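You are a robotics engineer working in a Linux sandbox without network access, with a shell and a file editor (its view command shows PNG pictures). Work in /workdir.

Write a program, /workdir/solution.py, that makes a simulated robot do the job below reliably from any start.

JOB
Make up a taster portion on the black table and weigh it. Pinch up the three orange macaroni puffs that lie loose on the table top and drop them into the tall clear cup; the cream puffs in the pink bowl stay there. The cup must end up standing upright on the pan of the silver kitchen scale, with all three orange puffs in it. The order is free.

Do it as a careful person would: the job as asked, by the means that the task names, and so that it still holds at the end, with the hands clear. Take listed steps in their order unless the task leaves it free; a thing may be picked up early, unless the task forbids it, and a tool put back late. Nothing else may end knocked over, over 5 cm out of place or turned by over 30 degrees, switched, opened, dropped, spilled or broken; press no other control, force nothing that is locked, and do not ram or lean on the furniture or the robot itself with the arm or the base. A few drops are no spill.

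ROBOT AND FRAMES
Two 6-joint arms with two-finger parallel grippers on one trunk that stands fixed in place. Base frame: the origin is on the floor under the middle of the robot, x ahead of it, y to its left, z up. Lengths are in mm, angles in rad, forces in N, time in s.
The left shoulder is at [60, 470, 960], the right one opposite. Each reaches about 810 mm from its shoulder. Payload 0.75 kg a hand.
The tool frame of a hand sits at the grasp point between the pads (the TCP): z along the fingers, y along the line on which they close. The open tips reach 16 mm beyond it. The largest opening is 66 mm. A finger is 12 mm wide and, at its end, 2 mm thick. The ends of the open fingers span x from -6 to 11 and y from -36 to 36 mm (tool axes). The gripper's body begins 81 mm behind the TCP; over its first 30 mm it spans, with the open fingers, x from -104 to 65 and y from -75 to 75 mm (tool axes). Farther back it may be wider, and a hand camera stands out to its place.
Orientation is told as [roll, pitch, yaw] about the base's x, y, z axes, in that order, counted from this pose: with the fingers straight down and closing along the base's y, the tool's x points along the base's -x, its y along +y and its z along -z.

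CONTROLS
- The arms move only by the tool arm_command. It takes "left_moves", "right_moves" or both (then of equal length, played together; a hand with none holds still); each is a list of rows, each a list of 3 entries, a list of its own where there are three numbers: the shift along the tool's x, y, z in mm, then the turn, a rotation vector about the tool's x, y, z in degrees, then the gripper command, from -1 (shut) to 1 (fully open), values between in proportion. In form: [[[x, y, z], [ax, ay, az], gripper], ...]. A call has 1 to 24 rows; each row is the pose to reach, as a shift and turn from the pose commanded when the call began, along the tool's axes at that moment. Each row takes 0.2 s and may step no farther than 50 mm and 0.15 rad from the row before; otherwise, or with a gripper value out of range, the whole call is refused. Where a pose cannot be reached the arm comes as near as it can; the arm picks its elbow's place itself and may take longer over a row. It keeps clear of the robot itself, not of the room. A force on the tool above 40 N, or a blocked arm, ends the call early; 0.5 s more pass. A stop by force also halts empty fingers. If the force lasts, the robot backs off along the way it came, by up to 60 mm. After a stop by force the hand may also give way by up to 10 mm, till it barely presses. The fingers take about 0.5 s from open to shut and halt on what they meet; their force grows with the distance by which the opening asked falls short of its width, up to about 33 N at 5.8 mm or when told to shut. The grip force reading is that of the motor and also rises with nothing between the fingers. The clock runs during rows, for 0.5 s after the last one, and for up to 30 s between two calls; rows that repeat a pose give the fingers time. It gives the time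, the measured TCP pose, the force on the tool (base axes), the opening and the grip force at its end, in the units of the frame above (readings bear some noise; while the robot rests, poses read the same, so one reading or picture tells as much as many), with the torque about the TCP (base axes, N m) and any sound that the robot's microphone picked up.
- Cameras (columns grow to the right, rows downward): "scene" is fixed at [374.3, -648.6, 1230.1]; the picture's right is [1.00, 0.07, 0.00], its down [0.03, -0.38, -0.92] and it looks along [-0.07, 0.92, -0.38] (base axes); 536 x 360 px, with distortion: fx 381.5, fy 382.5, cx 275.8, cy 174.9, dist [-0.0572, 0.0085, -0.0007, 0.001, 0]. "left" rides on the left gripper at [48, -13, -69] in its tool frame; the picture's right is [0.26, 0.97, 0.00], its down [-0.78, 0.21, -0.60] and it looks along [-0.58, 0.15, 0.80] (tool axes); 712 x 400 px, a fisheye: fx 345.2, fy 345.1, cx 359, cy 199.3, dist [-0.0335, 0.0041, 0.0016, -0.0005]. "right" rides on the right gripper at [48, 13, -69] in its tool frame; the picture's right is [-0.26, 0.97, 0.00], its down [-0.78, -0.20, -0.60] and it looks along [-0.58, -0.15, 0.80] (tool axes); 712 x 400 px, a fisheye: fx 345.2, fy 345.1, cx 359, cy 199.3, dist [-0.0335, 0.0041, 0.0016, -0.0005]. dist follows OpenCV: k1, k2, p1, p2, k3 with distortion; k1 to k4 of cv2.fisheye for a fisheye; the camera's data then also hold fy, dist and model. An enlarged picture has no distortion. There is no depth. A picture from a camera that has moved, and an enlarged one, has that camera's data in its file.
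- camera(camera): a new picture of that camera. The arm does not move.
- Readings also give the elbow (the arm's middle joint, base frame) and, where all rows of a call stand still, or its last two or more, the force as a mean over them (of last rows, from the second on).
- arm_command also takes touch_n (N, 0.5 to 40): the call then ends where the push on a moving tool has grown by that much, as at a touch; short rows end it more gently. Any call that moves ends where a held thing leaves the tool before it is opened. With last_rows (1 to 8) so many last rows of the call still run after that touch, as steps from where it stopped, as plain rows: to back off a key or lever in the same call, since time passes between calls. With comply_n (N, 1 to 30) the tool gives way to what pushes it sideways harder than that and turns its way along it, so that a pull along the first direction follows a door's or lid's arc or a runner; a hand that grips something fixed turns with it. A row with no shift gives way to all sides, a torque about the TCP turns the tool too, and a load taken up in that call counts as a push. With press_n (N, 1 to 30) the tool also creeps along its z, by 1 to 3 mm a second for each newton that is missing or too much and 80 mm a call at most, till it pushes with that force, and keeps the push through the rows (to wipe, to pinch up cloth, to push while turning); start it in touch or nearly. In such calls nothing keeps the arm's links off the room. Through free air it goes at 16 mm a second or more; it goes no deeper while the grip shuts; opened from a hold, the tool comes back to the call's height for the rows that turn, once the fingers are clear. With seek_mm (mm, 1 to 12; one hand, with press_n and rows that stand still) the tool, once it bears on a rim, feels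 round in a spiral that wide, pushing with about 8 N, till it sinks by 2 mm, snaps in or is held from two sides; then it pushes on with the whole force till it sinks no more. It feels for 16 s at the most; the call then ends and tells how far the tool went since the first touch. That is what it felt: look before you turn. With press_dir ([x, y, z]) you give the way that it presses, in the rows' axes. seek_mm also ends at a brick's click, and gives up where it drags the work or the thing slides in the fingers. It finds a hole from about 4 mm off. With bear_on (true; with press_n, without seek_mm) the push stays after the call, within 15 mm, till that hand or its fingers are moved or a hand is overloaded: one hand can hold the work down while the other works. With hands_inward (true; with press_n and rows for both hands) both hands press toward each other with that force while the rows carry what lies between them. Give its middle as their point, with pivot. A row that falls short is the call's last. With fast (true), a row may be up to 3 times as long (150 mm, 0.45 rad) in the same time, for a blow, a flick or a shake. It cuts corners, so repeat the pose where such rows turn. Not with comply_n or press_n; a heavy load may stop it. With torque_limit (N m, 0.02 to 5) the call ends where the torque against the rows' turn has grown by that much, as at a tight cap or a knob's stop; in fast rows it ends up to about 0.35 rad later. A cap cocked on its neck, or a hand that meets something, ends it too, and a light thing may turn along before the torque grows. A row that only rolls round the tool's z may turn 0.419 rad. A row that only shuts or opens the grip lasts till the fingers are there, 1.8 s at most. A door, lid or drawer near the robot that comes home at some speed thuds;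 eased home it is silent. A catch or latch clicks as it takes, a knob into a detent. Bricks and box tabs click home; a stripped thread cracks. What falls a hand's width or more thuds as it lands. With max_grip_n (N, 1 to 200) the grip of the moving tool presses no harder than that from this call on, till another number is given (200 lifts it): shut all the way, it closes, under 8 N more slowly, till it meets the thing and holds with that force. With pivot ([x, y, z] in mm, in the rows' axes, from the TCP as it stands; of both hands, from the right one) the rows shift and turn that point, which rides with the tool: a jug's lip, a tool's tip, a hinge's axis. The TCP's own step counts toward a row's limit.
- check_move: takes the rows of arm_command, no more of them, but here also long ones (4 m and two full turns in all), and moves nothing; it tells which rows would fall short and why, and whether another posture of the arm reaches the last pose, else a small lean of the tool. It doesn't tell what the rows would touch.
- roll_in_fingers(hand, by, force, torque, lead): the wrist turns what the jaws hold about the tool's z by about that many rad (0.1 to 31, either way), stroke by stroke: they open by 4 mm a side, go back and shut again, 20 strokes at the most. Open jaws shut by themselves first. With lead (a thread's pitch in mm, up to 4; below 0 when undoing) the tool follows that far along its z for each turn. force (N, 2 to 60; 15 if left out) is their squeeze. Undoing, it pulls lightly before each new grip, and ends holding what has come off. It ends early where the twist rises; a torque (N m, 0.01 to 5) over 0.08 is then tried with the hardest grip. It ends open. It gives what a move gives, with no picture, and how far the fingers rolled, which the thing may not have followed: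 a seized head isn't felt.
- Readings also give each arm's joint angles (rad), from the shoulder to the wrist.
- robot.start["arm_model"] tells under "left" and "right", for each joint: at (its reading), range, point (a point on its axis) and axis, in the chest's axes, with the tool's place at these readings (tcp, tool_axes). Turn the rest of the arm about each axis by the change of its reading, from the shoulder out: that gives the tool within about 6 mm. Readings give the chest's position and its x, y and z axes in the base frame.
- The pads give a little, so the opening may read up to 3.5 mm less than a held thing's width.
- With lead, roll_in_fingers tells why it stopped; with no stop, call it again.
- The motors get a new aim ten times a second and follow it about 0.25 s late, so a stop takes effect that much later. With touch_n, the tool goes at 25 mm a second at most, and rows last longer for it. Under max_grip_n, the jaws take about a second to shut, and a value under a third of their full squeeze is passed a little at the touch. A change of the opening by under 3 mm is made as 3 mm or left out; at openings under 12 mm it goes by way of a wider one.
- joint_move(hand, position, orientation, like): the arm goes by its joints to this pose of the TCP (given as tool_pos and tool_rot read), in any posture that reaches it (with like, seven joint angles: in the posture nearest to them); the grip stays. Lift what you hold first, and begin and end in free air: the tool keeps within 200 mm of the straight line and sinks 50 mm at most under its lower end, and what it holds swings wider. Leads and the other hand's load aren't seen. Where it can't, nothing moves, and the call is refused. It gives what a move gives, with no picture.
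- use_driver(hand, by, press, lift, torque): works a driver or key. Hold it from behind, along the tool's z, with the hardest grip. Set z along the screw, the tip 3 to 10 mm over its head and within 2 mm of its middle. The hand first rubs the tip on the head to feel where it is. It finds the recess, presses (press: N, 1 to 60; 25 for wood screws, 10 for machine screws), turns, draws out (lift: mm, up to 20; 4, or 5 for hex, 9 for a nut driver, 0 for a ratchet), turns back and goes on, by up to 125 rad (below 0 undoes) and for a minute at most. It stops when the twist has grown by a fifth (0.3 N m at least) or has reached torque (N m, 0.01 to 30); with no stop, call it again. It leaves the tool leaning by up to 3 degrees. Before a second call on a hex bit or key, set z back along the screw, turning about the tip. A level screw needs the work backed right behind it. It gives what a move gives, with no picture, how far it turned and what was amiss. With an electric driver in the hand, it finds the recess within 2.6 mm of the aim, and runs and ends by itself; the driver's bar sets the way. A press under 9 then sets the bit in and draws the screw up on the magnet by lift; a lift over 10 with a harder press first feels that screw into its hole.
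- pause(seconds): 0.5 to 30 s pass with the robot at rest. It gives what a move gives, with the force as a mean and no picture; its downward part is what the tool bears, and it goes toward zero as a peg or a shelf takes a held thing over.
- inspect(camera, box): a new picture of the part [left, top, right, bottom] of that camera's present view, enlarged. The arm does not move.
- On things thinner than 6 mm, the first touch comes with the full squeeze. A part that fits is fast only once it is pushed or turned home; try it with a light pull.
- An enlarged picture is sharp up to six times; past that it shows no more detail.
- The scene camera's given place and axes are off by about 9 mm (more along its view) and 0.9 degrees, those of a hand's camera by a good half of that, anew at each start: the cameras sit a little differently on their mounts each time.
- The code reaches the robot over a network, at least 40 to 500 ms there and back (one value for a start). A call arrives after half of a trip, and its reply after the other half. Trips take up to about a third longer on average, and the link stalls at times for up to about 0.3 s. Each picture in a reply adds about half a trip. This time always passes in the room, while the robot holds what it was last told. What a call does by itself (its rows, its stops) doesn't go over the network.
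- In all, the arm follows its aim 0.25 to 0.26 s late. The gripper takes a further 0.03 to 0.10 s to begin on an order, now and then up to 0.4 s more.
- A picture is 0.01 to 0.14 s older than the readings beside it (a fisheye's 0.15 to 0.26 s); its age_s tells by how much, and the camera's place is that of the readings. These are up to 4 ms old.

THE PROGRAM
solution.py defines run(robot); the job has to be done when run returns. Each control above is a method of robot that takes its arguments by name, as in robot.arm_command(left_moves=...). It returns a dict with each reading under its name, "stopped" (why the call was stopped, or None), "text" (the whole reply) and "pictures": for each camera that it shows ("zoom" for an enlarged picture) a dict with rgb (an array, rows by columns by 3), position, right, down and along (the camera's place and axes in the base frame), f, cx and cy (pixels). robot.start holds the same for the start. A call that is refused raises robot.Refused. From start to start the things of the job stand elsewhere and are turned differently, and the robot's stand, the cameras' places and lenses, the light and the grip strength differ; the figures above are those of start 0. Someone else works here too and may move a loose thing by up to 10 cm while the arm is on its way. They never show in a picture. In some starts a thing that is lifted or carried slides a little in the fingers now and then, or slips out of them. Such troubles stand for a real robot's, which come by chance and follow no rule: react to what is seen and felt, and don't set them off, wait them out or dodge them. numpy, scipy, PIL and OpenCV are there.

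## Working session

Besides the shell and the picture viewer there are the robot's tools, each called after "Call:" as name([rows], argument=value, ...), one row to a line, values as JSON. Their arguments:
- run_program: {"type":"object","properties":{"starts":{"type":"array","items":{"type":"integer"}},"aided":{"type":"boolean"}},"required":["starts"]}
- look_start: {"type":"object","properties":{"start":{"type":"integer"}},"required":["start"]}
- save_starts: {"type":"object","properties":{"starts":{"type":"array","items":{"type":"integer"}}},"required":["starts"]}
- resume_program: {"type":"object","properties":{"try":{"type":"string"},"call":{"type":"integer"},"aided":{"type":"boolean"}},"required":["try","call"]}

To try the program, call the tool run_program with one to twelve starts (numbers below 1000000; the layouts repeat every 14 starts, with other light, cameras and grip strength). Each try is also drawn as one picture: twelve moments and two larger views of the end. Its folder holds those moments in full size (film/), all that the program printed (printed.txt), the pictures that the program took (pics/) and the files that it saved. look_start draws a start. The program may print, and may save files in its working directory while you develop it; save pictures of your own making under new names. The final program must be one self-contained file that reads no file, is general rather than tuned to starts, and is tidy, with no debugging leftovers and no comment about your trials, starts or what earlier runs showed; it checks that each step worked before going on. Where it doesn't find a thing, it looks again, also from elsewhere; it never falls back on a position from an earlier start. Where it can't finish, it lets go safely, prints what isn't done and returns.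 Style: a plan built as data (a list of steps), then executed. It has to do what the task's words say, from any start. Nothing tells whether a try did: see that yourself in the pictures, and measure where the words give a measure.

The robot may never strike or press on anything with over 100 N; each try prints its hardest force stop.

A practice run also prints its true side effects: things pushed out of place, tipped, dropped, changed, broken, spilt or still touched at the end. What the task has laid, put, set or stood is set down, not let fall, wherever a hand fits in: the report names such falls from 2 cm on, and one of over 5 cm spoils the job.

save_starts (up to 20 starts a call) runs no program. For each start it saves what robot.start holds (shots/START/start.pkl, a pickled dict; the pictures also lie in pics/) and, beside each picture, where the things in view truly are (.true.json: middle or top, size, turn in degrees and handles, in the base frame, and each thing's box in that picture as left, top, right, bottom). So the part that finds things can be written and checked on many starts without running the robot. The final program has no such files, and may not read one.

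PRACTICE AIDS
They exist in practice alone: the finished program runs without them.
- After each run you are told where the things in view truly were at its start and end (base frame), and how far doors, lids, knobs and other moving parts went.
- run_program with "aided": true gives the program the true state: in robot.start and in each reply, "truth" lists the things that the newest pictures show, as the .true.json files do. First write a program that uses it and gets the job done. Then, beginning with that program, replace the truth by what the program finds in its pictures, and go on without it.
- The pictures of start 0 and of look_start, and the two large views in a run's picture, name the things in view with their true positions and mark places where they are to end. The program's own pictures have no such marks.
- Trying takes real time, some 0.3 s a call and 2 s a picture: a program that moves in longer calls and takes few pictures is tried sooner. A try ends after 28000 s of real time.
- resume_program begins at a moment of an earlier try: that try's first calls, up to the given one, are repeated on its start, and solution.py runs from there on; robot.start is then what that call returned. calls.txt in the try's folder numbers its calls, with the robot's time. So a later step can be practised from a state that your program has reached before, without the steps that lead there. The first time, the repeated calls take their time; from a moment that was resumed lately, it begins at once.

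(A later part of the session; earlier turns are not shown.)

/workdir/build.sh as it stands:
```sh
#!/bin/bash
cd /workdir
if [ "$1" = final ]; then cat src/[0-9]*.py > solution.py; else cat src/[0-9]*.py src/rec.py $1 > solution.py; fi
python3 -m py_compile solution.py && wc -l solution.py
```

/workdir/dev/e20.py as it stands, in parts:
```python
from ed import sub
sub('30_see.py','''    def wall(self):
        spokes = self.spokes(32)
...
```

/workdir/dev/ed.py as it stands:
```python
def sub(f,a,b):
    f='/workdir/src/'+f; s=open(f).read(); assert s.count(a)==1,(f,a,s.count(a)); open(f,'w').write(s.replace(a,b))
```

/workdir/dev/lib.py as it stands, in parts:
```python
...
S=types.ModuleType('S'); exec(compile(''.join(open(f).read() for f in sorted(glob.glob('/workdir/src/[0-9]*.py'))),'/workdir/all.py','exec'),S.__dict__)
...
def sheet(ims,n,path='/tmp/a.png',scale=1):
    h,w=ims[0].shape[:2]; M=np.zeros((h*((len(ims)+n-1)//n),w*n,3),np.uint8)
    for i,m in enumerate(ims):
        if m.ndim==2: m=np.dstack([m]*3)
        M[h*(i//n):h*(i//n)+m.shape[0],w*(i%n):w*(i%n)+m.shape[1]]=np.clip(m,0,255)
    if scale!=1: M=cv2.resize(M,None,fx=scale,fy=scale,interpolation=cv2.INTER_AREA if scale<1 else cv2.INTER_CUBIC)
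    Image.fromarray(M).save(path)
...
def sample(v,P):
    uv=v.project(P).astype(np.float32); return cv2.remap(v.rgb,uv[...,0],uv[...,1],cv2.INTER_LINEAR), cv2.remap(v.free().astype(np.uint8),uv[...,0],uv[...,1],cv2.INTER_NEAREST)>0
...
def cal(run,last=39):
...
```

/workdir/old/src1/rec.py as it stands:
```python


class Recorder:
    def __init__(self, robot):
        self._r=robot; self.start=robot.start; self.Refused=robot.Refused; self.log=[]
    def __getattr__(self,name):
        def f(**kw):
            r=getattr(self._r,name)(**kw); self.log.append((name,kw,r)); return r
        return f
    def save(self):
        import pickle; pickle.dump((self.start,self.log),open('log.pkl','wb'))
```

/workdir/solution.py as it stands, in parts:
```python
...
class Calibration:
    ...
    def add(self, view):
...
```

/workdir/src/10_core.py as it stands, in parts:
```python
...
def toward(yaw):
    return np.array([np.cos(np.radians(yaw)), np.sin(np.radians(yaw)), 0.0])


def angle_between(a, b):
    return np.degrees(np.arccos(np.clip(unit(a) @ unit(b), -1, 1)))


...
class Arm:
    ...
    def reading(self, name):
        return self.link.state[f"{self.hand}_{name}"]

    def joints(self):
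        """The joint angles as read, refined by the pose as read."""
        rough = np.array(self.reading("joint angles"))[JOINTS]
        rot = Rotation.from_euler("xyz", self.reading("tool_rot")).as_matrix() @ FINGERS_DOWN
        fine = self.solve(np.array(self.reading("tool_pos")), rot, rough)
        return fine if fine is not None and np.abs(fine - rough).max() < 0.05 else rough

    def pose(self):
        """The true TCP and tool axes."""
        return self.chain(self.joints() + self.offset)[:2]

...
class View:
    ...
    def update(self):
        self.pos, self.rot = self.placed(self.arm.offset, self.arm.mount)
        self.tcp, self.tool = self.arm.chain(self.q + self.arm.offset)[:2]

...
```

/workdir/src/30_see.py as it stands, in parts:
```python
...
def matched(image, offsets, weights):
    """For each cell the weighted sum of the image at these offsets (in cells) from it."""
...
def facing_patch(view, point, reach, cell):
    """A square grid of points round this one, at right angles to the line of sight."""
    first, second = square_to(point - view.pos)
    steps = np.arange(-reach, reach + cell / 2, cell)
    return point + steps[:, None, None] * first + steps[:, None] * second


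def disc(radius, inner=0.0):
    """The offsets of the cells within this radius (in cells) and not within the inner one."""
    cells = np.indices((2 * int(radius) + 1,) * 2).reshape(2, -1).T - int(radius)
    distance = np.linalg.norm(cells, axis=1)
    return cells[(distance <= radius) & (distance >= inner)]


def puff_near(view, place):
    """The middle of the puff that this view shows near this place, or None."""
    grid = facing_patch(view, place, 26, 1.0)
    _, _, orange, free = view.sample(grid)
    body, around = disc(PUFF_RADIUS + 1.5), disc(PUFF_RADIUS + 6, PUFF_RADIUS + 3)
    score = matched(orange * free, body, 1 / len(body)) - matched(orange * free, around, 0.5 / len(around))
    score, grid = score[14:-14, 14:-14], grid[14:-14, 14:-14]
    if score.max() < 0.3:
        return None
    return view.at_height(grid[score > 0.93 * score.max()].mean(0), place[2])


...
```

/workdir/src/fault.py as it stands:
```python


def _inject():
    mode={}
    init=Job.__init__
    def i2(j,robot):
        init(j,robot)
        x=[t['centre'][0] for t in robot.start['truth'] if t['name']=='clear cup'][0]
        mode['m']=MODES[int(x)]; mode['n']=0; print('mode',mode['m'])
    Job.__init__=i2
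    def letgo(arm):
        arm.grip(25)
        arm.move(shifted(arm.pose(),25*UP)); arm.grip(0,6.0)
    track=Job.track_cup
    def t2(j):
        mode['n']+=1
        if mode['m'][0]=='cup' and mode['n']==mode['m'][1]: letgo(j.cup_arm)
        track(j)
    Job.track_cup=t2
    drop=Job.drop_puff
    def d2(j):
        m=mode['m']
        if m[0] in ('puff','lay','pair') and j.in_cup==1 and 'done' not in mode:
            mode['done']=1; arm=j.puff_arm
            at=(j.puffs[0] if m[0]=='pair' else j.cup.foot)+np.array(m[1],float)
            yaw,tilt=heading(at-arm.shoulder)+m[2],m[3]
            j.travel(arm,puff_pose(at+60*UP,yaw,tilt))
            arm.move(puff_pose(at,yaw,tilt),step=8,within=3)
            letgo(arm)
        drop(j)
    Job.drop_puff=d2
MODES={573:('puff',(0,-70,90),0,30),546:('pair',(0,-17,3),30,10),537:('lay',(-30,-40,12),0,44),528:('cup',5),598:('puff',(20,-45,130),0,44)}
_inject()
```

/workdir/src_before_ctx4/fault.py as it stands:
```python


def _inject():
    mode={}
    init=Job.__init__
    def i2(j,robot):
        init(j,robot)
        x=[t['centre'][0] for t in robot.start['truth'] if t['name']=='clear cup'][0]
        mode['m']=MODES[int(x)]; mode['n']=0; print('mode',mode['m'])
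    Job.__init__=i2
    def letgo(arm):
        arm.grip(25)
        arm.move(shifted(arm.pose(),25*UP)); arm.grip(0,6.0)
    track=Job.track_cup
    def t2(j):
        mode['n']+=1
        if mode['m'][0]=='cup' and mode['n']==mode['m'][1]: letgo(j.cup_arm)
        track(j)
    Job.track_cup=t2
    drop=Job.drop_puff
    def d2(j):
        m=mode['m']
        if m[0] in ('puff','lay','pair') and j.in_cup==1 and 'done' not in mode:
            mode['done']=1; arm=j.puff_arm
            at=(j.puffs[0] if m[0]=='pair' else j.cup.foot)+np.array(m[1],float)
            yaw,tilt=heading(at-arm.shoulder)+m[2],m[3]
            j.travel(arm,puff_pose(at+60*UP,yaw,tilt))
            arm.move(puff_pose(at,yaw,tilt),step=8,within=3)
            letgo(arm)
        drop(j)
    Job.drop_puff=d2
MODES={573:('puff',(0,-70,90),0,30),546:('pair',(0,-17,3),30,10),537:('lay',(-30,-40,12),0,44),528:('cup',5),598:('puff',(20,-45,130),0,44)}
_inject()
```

```bash
cd /workdir && sed -n 52,140p runs/014_start2/notes.txt; echo; sed -n 45,200p runs/014_start5/notes.txt
```

```text
117 cup Cup([373.4 100.1 740.5] t0.0) 0.5 (((377.0 97.0 813.0) 0)) 2
118 !! FAILED drop puff 2 into the cup (None None)
118 == free the left hand 203.5
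118 == free the right hand 203.5
120 grip right (30) 30.0 0.0 [370.7  96.1 915.8] [ 1.05  0.71  1.1   0.01  0.74 -0.03]
120 == rest the left hand 206.6
120 == rest the right hand 206.6
121 == find puff 2 211.2
157 puffs ([ 446.2 -177.7  730.2] [406.4  68.2 747.3] [368.4  86.5 749.6])
158 cup Cup([374.1 100.  740.6] t0.0) 0.49 (((377.0 97.0 813.0) 0)) 1
159 count 1
159 == pinch up puff 2 294.4
161 near [ 446.2 -177.5  730.2] [-0.    0.21  0.  ]
163 near [ 446.3 -177.3  730.2] [0.12 0.12 0.  ]
168 grip right (0 4.0) 14.4 4.1 [ 444.2 -180.7  740.9] [ 0.63  0.64  1.83  0.01  0.34 -0.05]
169 == drop puff 2 into the cup 313.0
170 cup Cup([374.1 100.  740.5] t0.0) 0.49 (((377.0 97.0 813.0) 0)) 1
173 cup Cup([373.4 100.2 740.6] t0.0) 0.49 (((377.0 97.0 813.0) 0)) 2
176 grip right (30) 30.0 0.2 [370.8  96.3 915.6] [ 1.05  0.71  1.1   0.02  0.74 -0.04]
178 cup Cup([374.1 100.4 740.7] t0.0) 0.49 (((377.0 97.0 813.0) 0)) 1
179 count 2
179 == pinch up puff 3 325.1
179 !! FAILED pinch up puff 3 (None None)
179 == free the left hand 325.1
179 == free the right hand 325.1
179 == rest the left hand 325.1
179 == rest the right hand 325.1
180 == pinch the cup's rim 330.6
182 cup Cup([373.7 100.5 739.9] t0.0) 0.41 (((377.0 97.0 813.0) 0)) 1
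184 cup Cup([373.6 100.7 739.8] t0.0) 0.42 (((377.0 97.0 813.0) 0)) 1
187 grip left (0 6.0) 3.6 6.6 [339.4  76.7 878.6] [ 1.    0.53  1.43 -0.09  1.15 -0.04]
187 == stand the cup on the pan 344.0
189 cup None 0.04 (((377.0 97.0 814.0) 1)) 2
189 track Cup([373.6 100.7 739.8] t0.0) 3.6 6.6
192 cup None 0.05 (((376.0 98.0 827.0) 1)) 2
192 track Cup([372.8 101.9 753.2] t0.0) 3.6 6.3
195 cup None 0.06 (((377.0 97.0 832.0) 1)) 2
195 track Cup([373.7 101.  758.3] t0.0) 3.6 6.5
198 cup None 0.05 (((366.0 107.0 830.0) 1)) 2
198 track Cup([363.1 111.  756.9] t0.1) 3.6 6.8
201 scale [375.   81.  739.6] 90 0.94
203 cup None 0.08 (((355.0 118.0 831.0) 1)) 2
203 track Cup([352.5 121.  757.6] t0.2) 3.6 6.7
206 cup None 0.04 (((355.0 118.0 819.0) 1)) 2
206 track Cup([351.7 120.7 745.5] t0.2) 3.6 6.7
209 grip left (30) 29.7 0.0 [317.4  98.1 876.4] [ 1.01  0.44  1.58 -0.09  1.08 -0.02]
212 cup Cup([352.  120.8 739.8] t0.0) 0.31 (((355.0 118.0 813.0) 0)) 2
212 == find puff 3 364.4
242 puffs ([405.7  68.  747.6] [339.9 112.8 750.6] [348.8 124.8 749.4])
243 cup Cup([352.3 120.9 740.5] t0.0) 0.43 (((355.0 118.0 813.0) 0)) 1
244 count 2
244 == pinch up puff 3 431.4
246 near [405.2  67.  747.6] [-0.48 -0.99  0.  ]
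248 near [405.   67.5 747.6] [-0.22  0.49  0.  ]
251 grip right (0 4.0) 15.3 2.9 [404.8  63.5 756.8] [ 0.85  0.97  1.23  0.96  0.53 -1.44]
252 !! FAILED pinch up puff 3 (None stopped in row 6 (right hand): the held thing left the tool; the commanded pose is now the measured one)
252 == free the left hand 448.0
252 == free the right hand 448.0
255 grip right (30) 30.0 0.0 [403.6  62.3 801.3] [ 0.85  0.87  1.25  0.85  0.58 -1.33]
256 == rest the left hand 453.5
256 == rest the right hand 453.5
257 == find puff 3 458.0
293 puffs ([394.1  21.  748.5] [349.4 125.5 749.9] [340.9 112.9 750.3])
294 cup Cup([352.2 120.9 740.6] t0.0) 0.43 (((356.0 118.0 813.0) 0)) 1
295 count 2
295 == pinch up puff 3 538.5
297 near [393.5  20.6 748.5] [-0.6  -0.45  0.  ]
299 near None None
299 !! FAILED pinch up puff 3 (None None)
299 == free the left hand 546.2
299 == free the right hand 546.2
300 == rest the left hand 548.7
300 == rest the right hand 548.7
301 == find puff 3 553.3
337 puffs ([394.1  21.5 748.1] [339.1 111.9 750.3] [350.8 127.  749.9])
338 cup Cup([352.5 120.8 740.3] t0.0) 0.43 (((356.0 118.0 813.0) 0)) 1
339 count 2
339 == pinch up puff 3 634.2
341 near [393.6  21.2 748.1] [-0.46 -0.27  0.  ]
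343 near None None
343 !! FAILED pinch up puff 3 (None None)
343 == free the left hand 642.0
343 == free the right hand 642.0
344 == rest the left hand 644.5
344 == rest the right hand 644.5
345 == find puff 3 649.0
381 puffs ([394.2  21.  748.1] [350.  125.4 749.5])
382 cup Cup([352.3 121.  740.2] t0.0) 0.44 (((356.0 118.0 813.0) 0)) 1
383 count 2

99 near [359.3 -19.1 730.1] [-0.13 -0.14  0.  ]
101 near [359.4 -18.8 730.1] [0.12 0.37 0.  ]
106 grip right (0 4.0) 14.8 3.1 [360.7 -18.1 741. ] [ 1.    0.85  1.34 -0.01  0.73  0.03]
107 == drop puff 2 into the cup 172.1
112 grip right (25) 24.8 0.1 [375.6  73.1 841.6] [ 1.06  0.78  1.19 -0.02  0.61  0.03]
115 grip right (0 6.0) 0.0 23.0 [375.8  75.3 869.1] [ 1.06  0.74  1.16 -0.01  0.67  0.02]
116 cup Cup([375.8 145.3 738.8] t0.0) 0.48 (((380.0 149.0 813.0) 0)) 1
119 cup Cup([375.9 145.6 739.6] t0.0) 0.51 (((380.0 149.0 813.0) 0)) 2
120 !! FAILED drop puff 2 into the cup (None None)
120 == free the left hand 191.2
120 == free the right hand 191.2
122 grip right (30) 30.0 0.1 [371.6 138.  909. ] [ 1.11  0.79  1.04 -0.01  0.5   0.02]
123 == rest the left hand 195.3
123 == rest the right hand 195.3
124 == find puff 2 199.8
160 puffs ([450.1 -41.5 729.8] [410.   95.8 746.6] [385.8 144.2 748.9])
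161 cup Cup([375.8 145.5 738.6] t0.0) 0.46 (((380.0 149.0 813.0) 0)) 1
162 count 1
162 == pinch up puff 2 280.4
164 near [450.  -42.2 729.8] [-0.13 -0.69  0.  ]
166 near [450.  -42.  729.8] [0.  0.2 0. ]
169 grip right (0 4.0) 13.8 4.8 [449.9 -41.2 741. ] [ 0.88  0.89  1.3  -0.18  0.58  0.44]
170 == drop puff 2 into the cup 295.5
171 cup Cup([375.8 145.6 738.7] t0.0) 0.48 (((380.0 149.0 813.0) 0)) 1
174 cup Cup([375.9 145.9 739.5] t0.0) 0.49 (((380.0 149.0 813.0) 0)) 2
177 grip right (30) 29.6 0.0 [372.6 139.4 911.8] [ 1.11  0.79  1.03 -0.01  0.5   0.02]
179 cup Cup([376.  145.3 738.4] t0.0) 0.45 (((380.0 149.0 813.0) 0)) 1
180 count 2
180 == pinch up puff 3 305.4
182 near [408.7  96.3 746.6] [-1.3   0.44  0.  ]
184 near [407.8  95.5 746.6] [-0.88 -0.82  0.  ]
187 grip right (0 4.0) 17.8 3.2 [409.1  90.4 755.4] [ 0.89  1.05  1.1   1.01  0.5  -1.42]
188 == drop puff 3 into the cup 319.2
189 cup Cup([375.9 145.4 738.6] t0.0) 0.5 (((380.0 149.0 813.0) 0)) 1
190 !! FAILED drop puff 3 into the cup (None stopped in row 14 (right hand): the held thing left the tool; the commanded pose is now the measured one)
190 == free the left hand 323.7
190 == free the right hand 323.7
193 grip right (30) 30.0 0.1 [374.  141.  951.1] [ 1.11  0.75  0.98 -0.02  0.57  0.04]
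193 == rest the left hand 326.7
193 == rest the right hand 326.7
194 == find puff 3 331.2
224 puffs ([388.8 152.2 746.9] [384.6 137.6 748.6] [366.6 159.3 749. ])
225 cup Cup([376.2 145.1 738.6] t0.0) 0.47 (((380.0 149.0 813.0) 0)) 1
226 count 3
226 == withdraw and check the result 394.2
228 scale [375.  126.  739.6] 90 0.94
228 cup Cup([376.4 144.9 738.4] t0.0) 0.42 (((380.0 149.0 813.0) 0)) 2
229 cup Cup([376.1 145.1 738.6] t0.0) 0.47 (((380.0 149.0 813.0) 0)) 1
230 count 3
```

```bash
cd /workdir/dev && cat > d18.py <<'EOF'
from lib import *
ims=[]
for run,calls in (('014_start2',(248,249,251,252,297,299)),('014_start5',(184,185,187,188,190,169))):
    st,log,arms,views=cal(run)
    for n in calls:
        name,kw,r=log[n-1]; print(run,n,name,list(r.get('pictures',{})),r['right_grip_width'],r['right_ft_force'],[t['centre'] for t in r.get('truth',[]) if 'puff' in t['name'] and t['centre'][1]<200])
        p=r.get('pictures',{}).get('right')
        ims.append(p['rgb'] if p else np.zeros((400,712,3),np.uint8))
sheet(ims,3,scale=0.8)
EOF
python3 d18.py
```

```text
Traceback (most recent call last):
  File "/workdir/dev/d18.py", line 6, in <module>
    name,kw,r=log[n-1]; print(run,n,name,list(r.get('pictures',{})),r['right_grip_width'],r['right_ft_force'],[t['centre'] for t in r.get('truth',[]) if 'puff' in t['name'] and t['centre'][1]<200])
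                                                                    ~^^^^^^^^^^^^^^^^^^^^
KeyError: 'right_grip_width'
```

View /tmp/a.png

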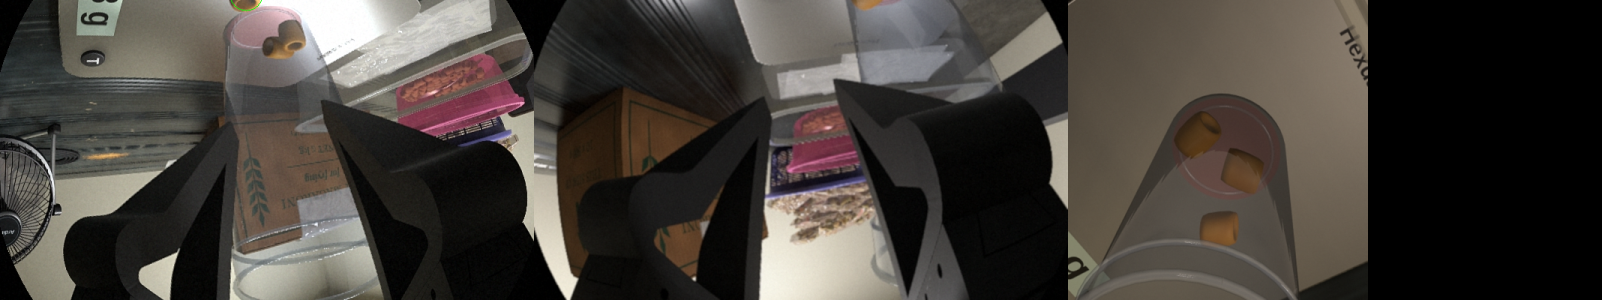

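```bash
cd /workdir/dev && sed -i "s/r\['right_grip_width'\],r\['right_ft_force'\]/r.get('right_grip_width'),r.get('right_ft_force')/" d18.py && python3 d18.py
```

```text
014_start2 248 camera ['right'] None None [[409.0, 64.0, 745.0], [344.0, 109.0, 749.0], [353.0, 123.0, 749.0]]
014_start2 249 arm_command [] 36.0 [-11.7, -14.7, 8.9] [[409.0, 64.0, 745.0], [344.0, 109.0, 749.0], [353.0, 123.0, 749.0]]
014_start2 251 arm_command [] 15.3 [-11.2, -14.1, 6.6] [[408.0, 64.0, 745.0], [344.0, 109.0, 749.0], [353.0, 123.0, 749.0]]
014_start2 252 arm_command [] 0.0 [-10.3, -9.2, 0.1] [[397.0, 18.0, 746.0], [344.0, 109.0, 749.0], [353.0, 123.0, 749.0]]
014_start2 297 camera ['right'] None None [[397.0, 18.0, 746.0], [344.0, 109.0, 749.0], [353.0, 123.0, 749.0]]
014_start2 299 camera ['right'] None None [[397.0, 18.0, 746.0], [344.0, 109.0, 749.0], [353.0, 123.0, 749.0]]
014_start5 184 camera ['right'] None None [[377.0, 153.0, 749.0], [414.0, 99.0, 745.0], [394.0, 146.0, 749.0]]
014_start5 185 arm_command [] 29.6 [-5.4, -8.4, 7.0] [[377.0, 153.0, 749.0], [414.0, 99.0, 745.0], [394.0, 146.0, 749.0]]
014_start5 187 arm_command [] 17.8 [-11.2, -14.0, 7.1] [[377.0, 153.0, 749.0], [414.0, 99.0, 745.0], [394.0, 146.0, 749.0]]
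014_start5 188 arm_command [] 17.8 [14.2, 16.5, -10.2] [[377.0, 153.0, 749.0], [414.0, 97.0, 787.0], [394.0, 146.0, 749.0]]
014_start5 190 arm_command [] 0.0 [1.6, 3.8, 2.2] [[371.0, 163.0, 749.0], [393.0, 155.0, 749.0], [389.0, 141.0, 749.0]]
014_start5 169 arm_command [] 13.8 [-8.3, -7.9, 5.0] [[455.0, -37.0, 728.0], [414.0, 99.0, 745.0], [390.0, 147.0, 749.0]]
```

View /tmp/a.png

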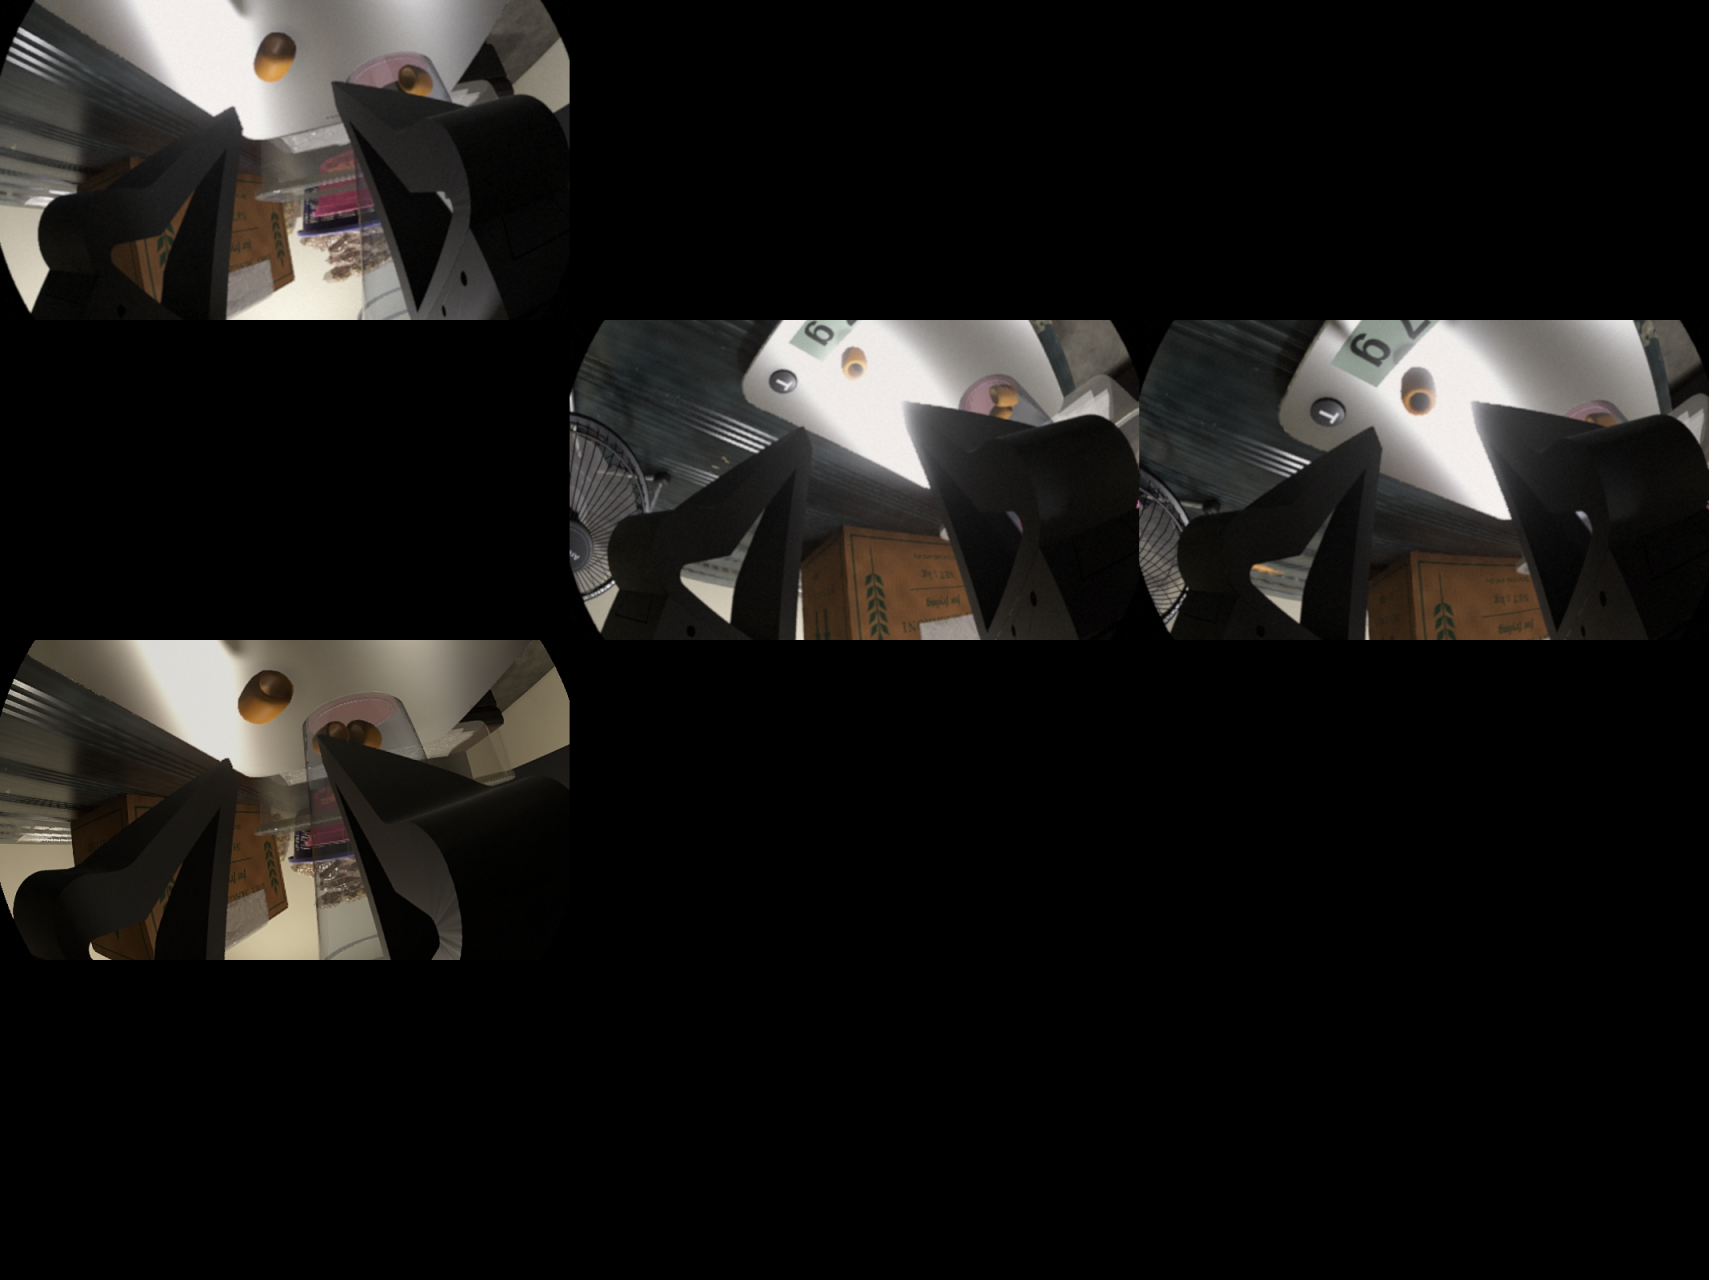

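```bash
cd /workdir/dev && cat > d19.py <<'EOF'
from lib import *
ims=[]
for run,calls in (('014_start2',{246:(405.7,68,747.6),248:(405.2,67,747.6),297:(394.1,21,748.5),299:(393.5,20.6,748.5),161:(446.2,-177.7,730.2),163:(446.2,-177.5,730.2)}),('014_start5',{182:(410,95.8,746.6),184:(408.7,96.3,746.6)})):
    st,log,arms,views=cal(run)
    for v in views:
        if v.call in calls:
            p=np.array(calls[v.call]); g=S.facing_patch(v,p,26,0.25)
            im,_=sample(v,g); b,pk,o,f=v.sample(g)
            im=im.copy(); cv2.circle(im,(104,104),32,(0,255,0),1)
            ims+= [im,np.dstack([o*255]*3)]
            print(run,v.call,S.puff_near(v,p),[im[104+k*12,104].tolist() for k in (-2,-1,0,1,2)],[im[104,104+k*12].tolist() for k in (-2,2)])
sheet(ims,8)
EOF
python3 d19.py
```

```text
Traceback (most recent call last):
  File "/workdir/dev/d19.py", line 8, in <module>
    im,_=sample(v,g); b,pk,o,f=v.sample(g)
         ~~~~~~^^^^^
  File "/workdir/dev/lib.py", line 31, in sample
    uv=v.project(P).astype(np.float32); return cv2.remap(v.rgb,uv[...,0],uv[...,1],cv2.INTER_LINEAR), cv2.remap(v.free().astype(np.uint8),uv[...,0],uv[...,1],cv2.INTER_NEAREST)>0
                                                                                                                ~~~~~~^^
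TypeError: View.free() missing 1 required positional argument: 'margin'
```

View /tmp/a.png

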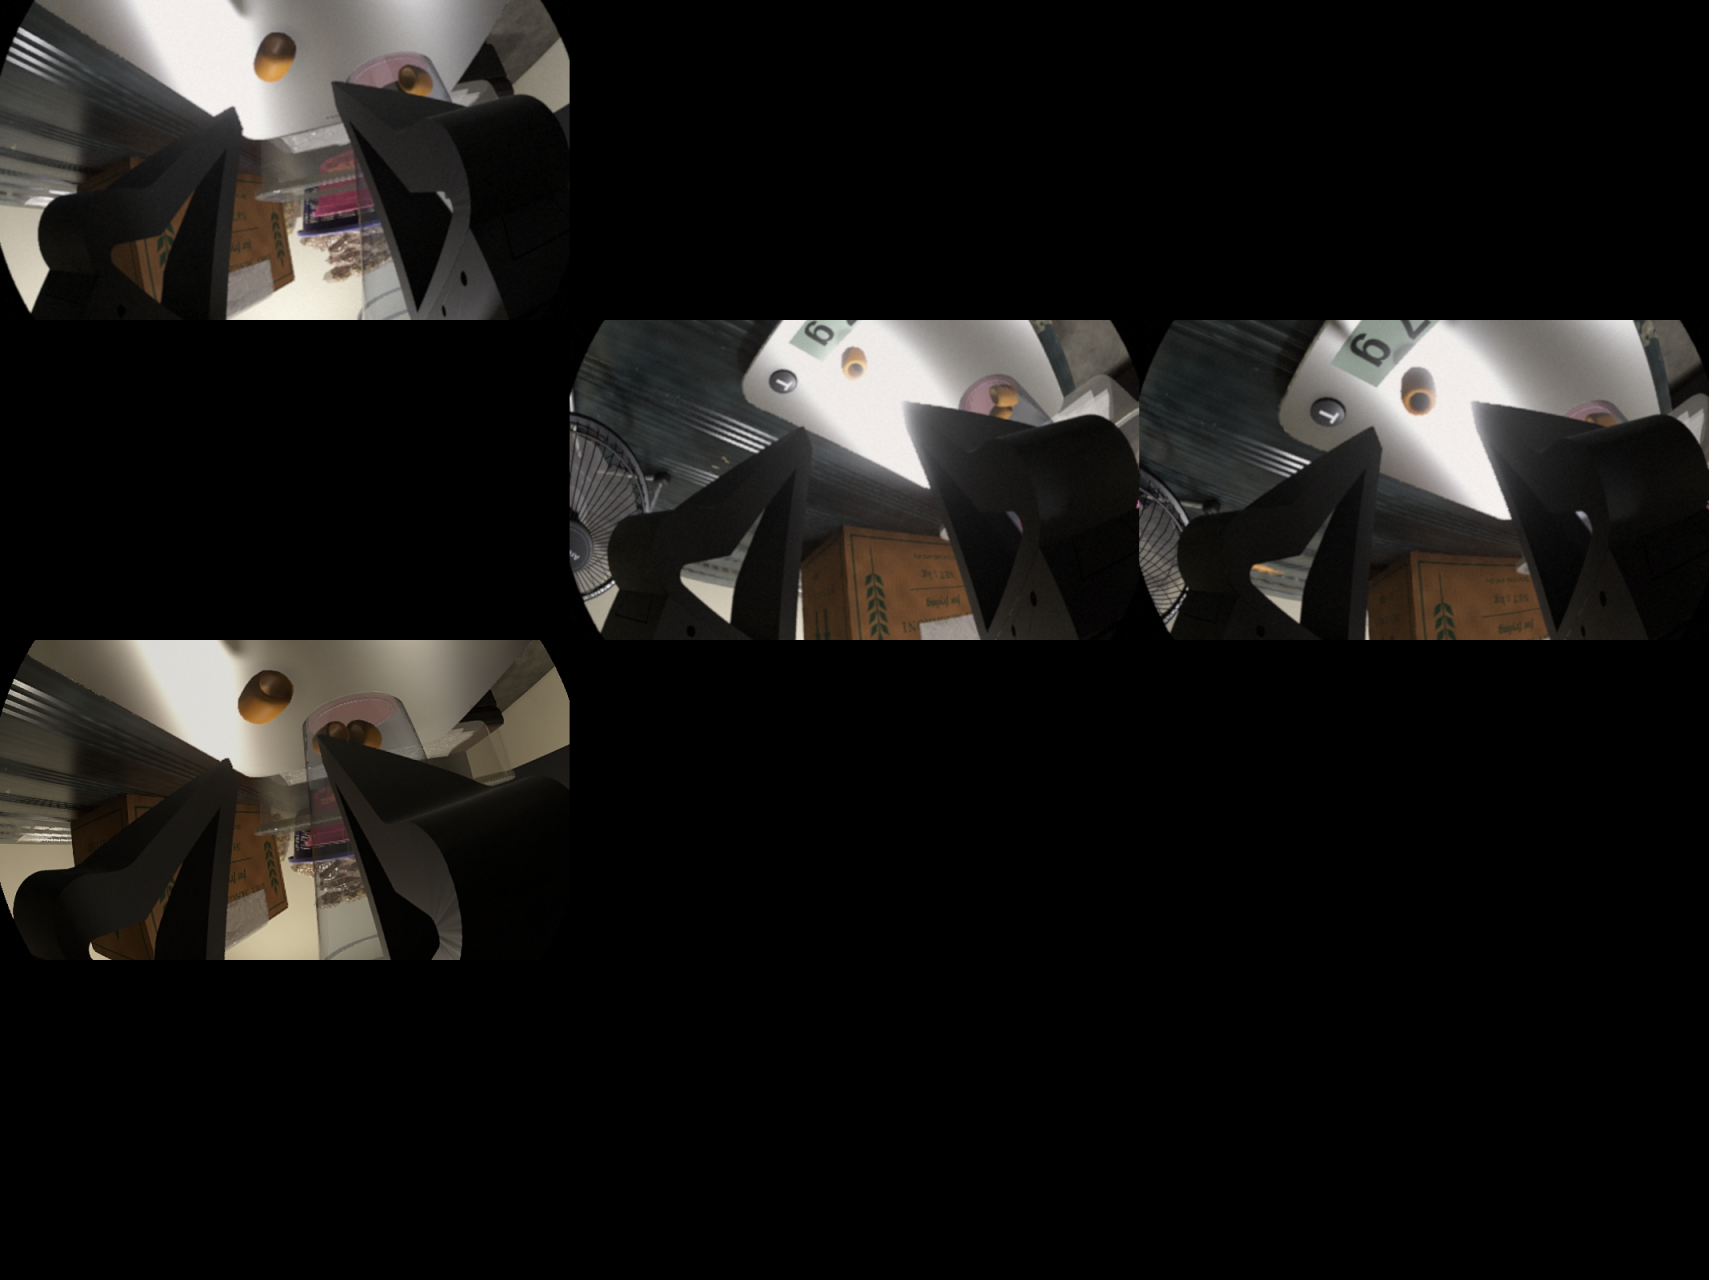

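```bash
cd /workdir/dev && sed -i 's/v.free().astype/v.free(1.5).astype/' lib.py && python3 d19.py
```

```text
014_start2 161 [ 446.2  -177.49  730.2 ] [[141, 95, 30], [149, 99, 32], [117, 82, 33], [105, 68, 20], [130, 85, 24]] [[230, 167, 74], [68, 43, 11]]
014_start2 163 [ 446.34 -177.13  730.2 ] [[43, 28, 8], [51, 31, 7], [162, 116, 56], [23, 14, 3], [42, 26, 6]] [[181, 125, 54], [50, 32, 7]]
014_start2 246 [405.17  66.8  747.6 ] [[227, 165, 78], [225, 171, 101], [172, 123, 67], [107, 75, 48], [101, 74, 53]] [[153, 105, 58], [121, 81, 43]]
014_start2 248 [404.83  67.45 747.6 ] [[213, 156, 78], [200, 152, 93], [105, 73, 44], [94, 74, 63], [82, 62, 49]] [[133, 94, 61], [59, 44, 33]]
014_start2 297 [393.47  20.68 748.5 ] [[178, 168, 165], [140, 135, 137], [156, 138, 118], [190, 155, 120], [149, 134, 125]] [[237, 208, 168], [191, 157, 130]]
014_start2 299 None [[129, 123, 125], [103, 100, 100], [169, 136, 105], [103, 93, 83], [107, 97, 92]] [[180, 136, 91], [150, 146, 146]]
014_start5 182 [408.67  96.47 746.6 ] [[170, 114, 53], [152, 101, 49], [113, 71, 26], [56, 37, 17], [45, 32, 18]] [[91, 56, 23], [49, 30, 10]]
014_start5 184 [407.82  95.48 746.6 ] [[171, 114, 49], [154, 108, 59], [59, 38, 16], [51, 33, 16], [81, 59, 37]] [[99, 62, 28], [40, 27, 14]]
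```

View /tmp/a.png

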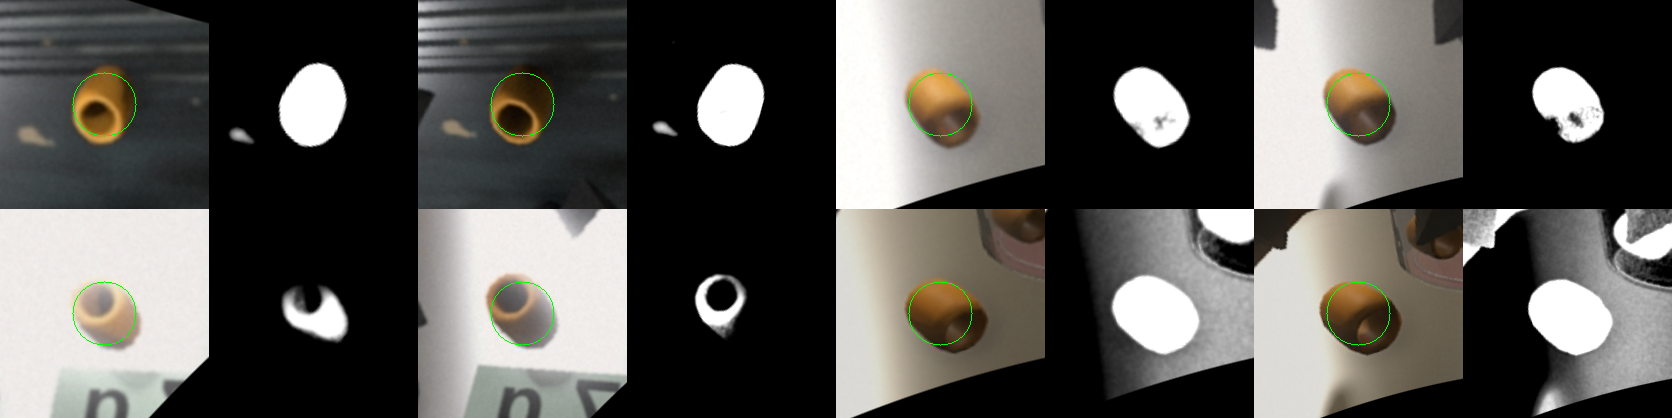

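```bash
cd /workdir/dev && cat > d20.py <<'EOF'
from lib import *
import re,glob
def sc(view,place):
    grid=S.facing_patch(view,place,26,1.0)
    _,_,orange,free=view.sample(grid)
    body,around=S.disc(S.PUFF_RADIUS+1.5),S.disc(S.PUFF_RADIUS+6,S.PUFF_RADIUS+3)
    score=S.matched(orange*free,body,1/len(body))-S.matched(orange*free,around,0.5/len(around))
    return score[14:-14,14:-14].max()
rows=[];on=[];off=[]
for d in sorted(glob.glob('/workdir/runs/0[01]*/notes.txt')):
    run=d.split('/')[-2]
    if run[:3]<'008': continue
    st,log,arms,views=cal(run); L=open(d).read().splitlines(); V={v.call:v for v in views}
    for i,l in enumerate(L):
        w=l.split()
        if w[1]=='near':
            if w[2]!='None': p=np.array([float(x) for x in re.search(r'\[(.*?)\]',l).group(1).split()])
            v=V[int(w[0])]
            if run=='014_start2' and w[2]=='None': print('glare',round(sc(v,p),2))
            if w[2]!='None' and p[2]<738:
                on.append(sc(v,p)); off+=[sc(v,p+32*S.toward(a)) for a in range(0,360,60)]
        if w[1]=='grip' and '(0 4.0)' in l:
            n=int(w[0]); a=arms[w[2]]
            for _,_,q in log[:n]: a.link.state.update(q)
            pos,rot=a.pose(); rows.append((run,S.angle_between(rot[:,2],-S.UP),a.reading('grip_width'),*(rot.T@(p-pos)),a.joints()[3]))
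            if p[2]>738: print(run,np.array(rows[-1][1:]))
A=np.array([r[1:] for r in rows if r[0][:3] in ('008','009','010','012')]); print(len(A)); print(np.percentile(A,[0,5,25,50,75,95,100],axis=0))
print('on',np.percentile(on,[0,1,10,50]),'off',np.percentile(off,[50,90,95,97,99,100]))
EOF
python3 d20.py
```

```text
014_start0 [46.62 14.    6.39 -0.87 12.69 -1.13]
014_start2 [42.03 15.3   3.15  0.06  9.53  0.96]
glare 0.25
glare 0.25
glare 0.24
glare 0.24
glare 0.24
glare 0.25
014_start5 [46.04 17.8   2.82  1.52  9.79  1.01]
90
[[ 9.7  13.1   0.   -2.22  8.79 -0.31]
 [ 9.75 13.4   2.04 -1.59  9.49 -0.13]
 [10.04 13.72  3.08 -0.73 10.21 -0.05]
 [10.17 14.    3.76 -0.11 10.63 -0.  ]
 [10.49 14.4   4.54  0.42 11.15  0.02]
 [20.46 14.8   5.64  1.38 12.62  0.09]
 [20.62 15.    7.39  2.63 13.8   0.34]]
on [0.66 0.76 0.81 0.86] off [0.   0.23 0.41 0.55 0.64 0.92]
```

```bash
cd /workdir/dev && python3 - <<'EOF'
from ed import sub
sub('30_see.py','''    """The middle of the puff that this view shows near this place, or None."""''','''    """The middle of the puff that shows near this place, or None. If glare pales part of it, the place stands."""''')
sub('30_see.py','''    if score.max() < 0.3:
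        return None
''','''    if score.max() < 0.45:
        return place if score.max() > 0.15 else None
''')
EOF
cd .. && ./build.sh src/fault.py
```

```text
1492 solution.py
```

Call:
run_program(starts=[2,5], aided=true)

```text
start 2: the program ran to its end; ended at 460 s after 264 calls; force stops 0; side effects: none; picture: runs/015_start2/film.png
truly, at the start (base frame, mm): macaroni puff middle [302.0, -120.0, 728.0], turned 147.0 degrees; clear cup middle [598.0, 115.0, 795.0], turned -88.0 degrees; macaroni puff middle [336.0, -163.0, 728.0], turned 11.0 degrees; macaroni puff middle [447.0, -182.0, 728.0], turned -177.0 degrees; kitchen scale pan top [380.0, 98.0, 738.0], turned 0.0 degrees; kitchen scale middle [380.0, 80.0, 729.0], turned 0.0 degrees; clear tub middle [344.0, 258.0, 752.0], turned -89.0 degrees; zip bag middle [314.0, 252.0, 725.0]; kitchen scale tare button middle [435.0, -6.0, 739.0], slid to -0.0 (shut 0.0, open 2.0); zip bag middle [340.0, 258.0, 725.0]; zip bag middle [294.0, 264.0, 724.0]; zip bag middle [295.0, 268.0, 726.0]; fan rotor middle [577.0, -141.0, 825.0], turned to -0.0 degrees (shut 0.0, open 360.0); fan head middle [579.0, -143.0, 822.0], turned to 42.0 degrees (shut 0.0, open 60.0); zip bag middle [345.0, 270.0, 727.0]; zip bag middle [382.0, 273.0, 725.0]
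truly, at the end (base frame, mm): macaroni puff middle [352.0, 108.0, 749.0], turned -104.0 degrees; clear cup middle [355.0, 118.0, 813.0], turned -94.0 degrees; macaroni puff middle [370.0, 119.0, 749.0], turned 173.0 degrees; macaroni puff middle [356.0, 127.0, 750.0], turned -86.0 degrees; kitchen scale pan top [380.0, 98.0, 738.0], turned 0.0 degrees; clear tub middle [344.0, 258.0, 752.0], turned -89.0 degrees; zip bag middle [295.0, 268.0, 726.0]; zip bag middle [294.0, 264.0, 724.0]; zip bag middle [314.0, 252.0, 725.0]; zip bag middle [340.0, 258.0, 725.0]; zip bag middle [345.0, 270.0, 727.0]; zip bag middle [382.0, 273.0, 725.0]; zip bag middle [390.0, 275.0, 724.0]; macaroni puff middle [318.0, 389.0, 731.0], turned -70.0 degrees; macaroni puff middle [302.0, 397.0, 731.0], turned -65.0 degrees; macaroni puff middle [290.0, 408.0, 731.0], turned -28.0 degrees
truly, parts that move: kitchen scale tare button slides from 0 (shut) to 2 (open) mm: -0 at the start, -0 to -0 on the way, -0 at the end; fan rotor turns from 0 (shut) to 360 (open) degrees: -0 at the start, -0 to -0 on the way, -0 at the end; fan head turns from 0 (shut) to 60 (open) degrees: 42 at the start, 42 to 42 on the way, 42 at the end; box front flap turns from 0 (shut) to 170 (open) degrees: -0 at the start, -0 to -0 on the way, -0 at the end; box back flap turns from 0 (shut) to 170 (open) degrees: -0 at the start, -0 to -0 on the way, -0 at the end; fan switch slides from 0 (shut) to 14 (open) mm: 0 at the start, 0 to 0 on the way, 0 at the end
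mode ('puff', (20, -45, 130), 0, 44)
drop puff 2 into the cup: the puff has slipped out of the fingers
pinch up puff 3: no hand can get at a loose puff
Done: the cup stands on the pan with the three orange puffs in it.

start 5: the program ran to its end; ended at 435 s after 266 calls; force stops 0; side effects: none; picture: runs/015_start5/film.png
truly, at the start (base frame, mm): macaroni puff middle [456.0, -38.0, 728.0], turned -139.0 degrees; clear cup middle [573.0, 118.0, 795.0], turned 132.0 degrees; macaroni puff middle [365.0, -16.0, 728.0], turned -7.0 degrees; macaroni puff middle [407.0, -108.0, 728.0], turned -87.0 degrees; kitchen scale pan top [380.0, 148.0, 738.0], turned 0.0 degrees; kitchen scale middle [380.0, 130.0, 729.0], turned 0.0 degrees; clear tub middle [345.0, 308.0, 752.0], turned -89.0 degrees; kitchen scale tare button middle [435.0, 44.0, 739.0], slid to -0.0 (shut 0.0, open 2.0); zip bag middle [314.0, 302.0, 725.0]; zip bag middle [340.0, 308.0, 725.0]; zip bag middle [294.0, 314.0, 724.0]; zip bag middle [295.0, 318.0, 726.0]; zip bag middle [345.0, 319.0, 727.0]; zip bag middle [383.0, 323.0, 725.0]; zip bag middle [390.0, 325.0, 724.0]; box front flap middle [612.0, 401.0, 927.0], turned to -0.0 degrees (shut 0.0, open 170.0)
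truly, at the end (base frame, mm): macaroni puff middle [365.0, 162.0, 749.0], turned 21.0 degrees; clear cup middle [350.0, 158.0, 813.0], turned 125.0 degrees; macaroni puff middle [337.0, 148.0, 752.0], turned 127.0 degrees; macaroni puff middle [356.0, 145.0, 749.0], turned -51.0 degrees; kitchen scale pan top [380.0, 148.0, 738.0], turned 0.0 degrees; clear tub middle [345.0, 308.0, 752.0], turned -89.0 degrees; zip bag middle [295.0, 318.0, 726.0]; zip bag middle [314.0, 302.0, 725.0]; zip bag middle [294.0, 314.0, 724.0]; zip bag middle [340.0, 308.0, 725.0]; zip bag middle [345.0, 319.0, 727.0]; zip bag middle [383.0, 323.0, 725.0]; zip bag middle [390.0, 325.0, 724.0]; kitchen scale middle [380.0, 130.0, 729.0], turned 0.0 degrees; macaroni puff middle [318.0, 439.0, 731.0], turned -70.0 degrees; macaroni puff middle [302.0, 447.0, 731.0], turned -65.0 degrees
truly, parts that move: kitchen scale tare button slides from 0 (shut) to 2 (open) mm: -0 at the start, -0 to -0 on the way, -0 at the end; box front flap turns from 0 (shut) to 170 (open) degrees: -0 at the start, -0 to -0 on the way, -0 at the end; fan rotor turns from 0 (shut) to 360 (open) degrees: -0 at the start, -0 to -0 on the way, -0 at the end; fan head turns from 0 (shut) to 60 (open) degrees: 42 at the start, 42 to 42 on the way, 42 at the end; fan switch slides from 0 (shut) to 14 (open) mm: 0 at the start, 0 to 0 on the way, 0 at the end
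mode ('puff', (0, -70, 90), 0, 30)
drop puff 2 into the cup: the puff has slipped out of the fingers
pinch up puff 3: no hand can get at a loose puff
Done: the cup stands on the pan with the three orange puffs in it.
```

```bash
cd /workdir && ./build.sh final && awk 'length>120{print FILENAME": "FNR": "length}' solution.py; python3 -m pyflakes solution.py 2>&1 | head; python3 - <<'EOF'
import ast,re
src=open('/workdir/solution.py').read(); t=ast.parse(src)
names=set()
for n in ast.walk(t):
    if isinstance(n,(ast.FunctionDef,ast.ClassDef)): names.add(n.name)
    if isinstance(n,ast.Name) and isinstance(n.ctx,ast.Store): names.add(n.id)
    if isinstance(n,ast.Attribute) and isinstance(n.ctx,ast.Store): names.add(n.attr)
    if isinstance(n,ast.alias): names.add(n.asname or n.name)
    if isinstance(n,ast.arg): names.add(n.arg)
print([n for n in sorted(names) if len(re.findall(r'\b'+re.escape(n)+r'\b',src))<2])
for n in sorted(names):
    loads=sum((isinstance(x,ast.Name) and x.id==n or isinstance(x,ast.Attribute) and x.attr==n) and isinstance(x.ctx,ast.Load) for x in ast.walk(t))
    if not loads: print('never read:',n)
print(re.findall(r'.*(?:truth|open\(|pickle|trial|start \d|debug).*',src))
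EOF
```

```text
1409 solution.py
python3.13: No module named pyflakes
[]
never read: _
never read: __init__
never read: run
[]
```

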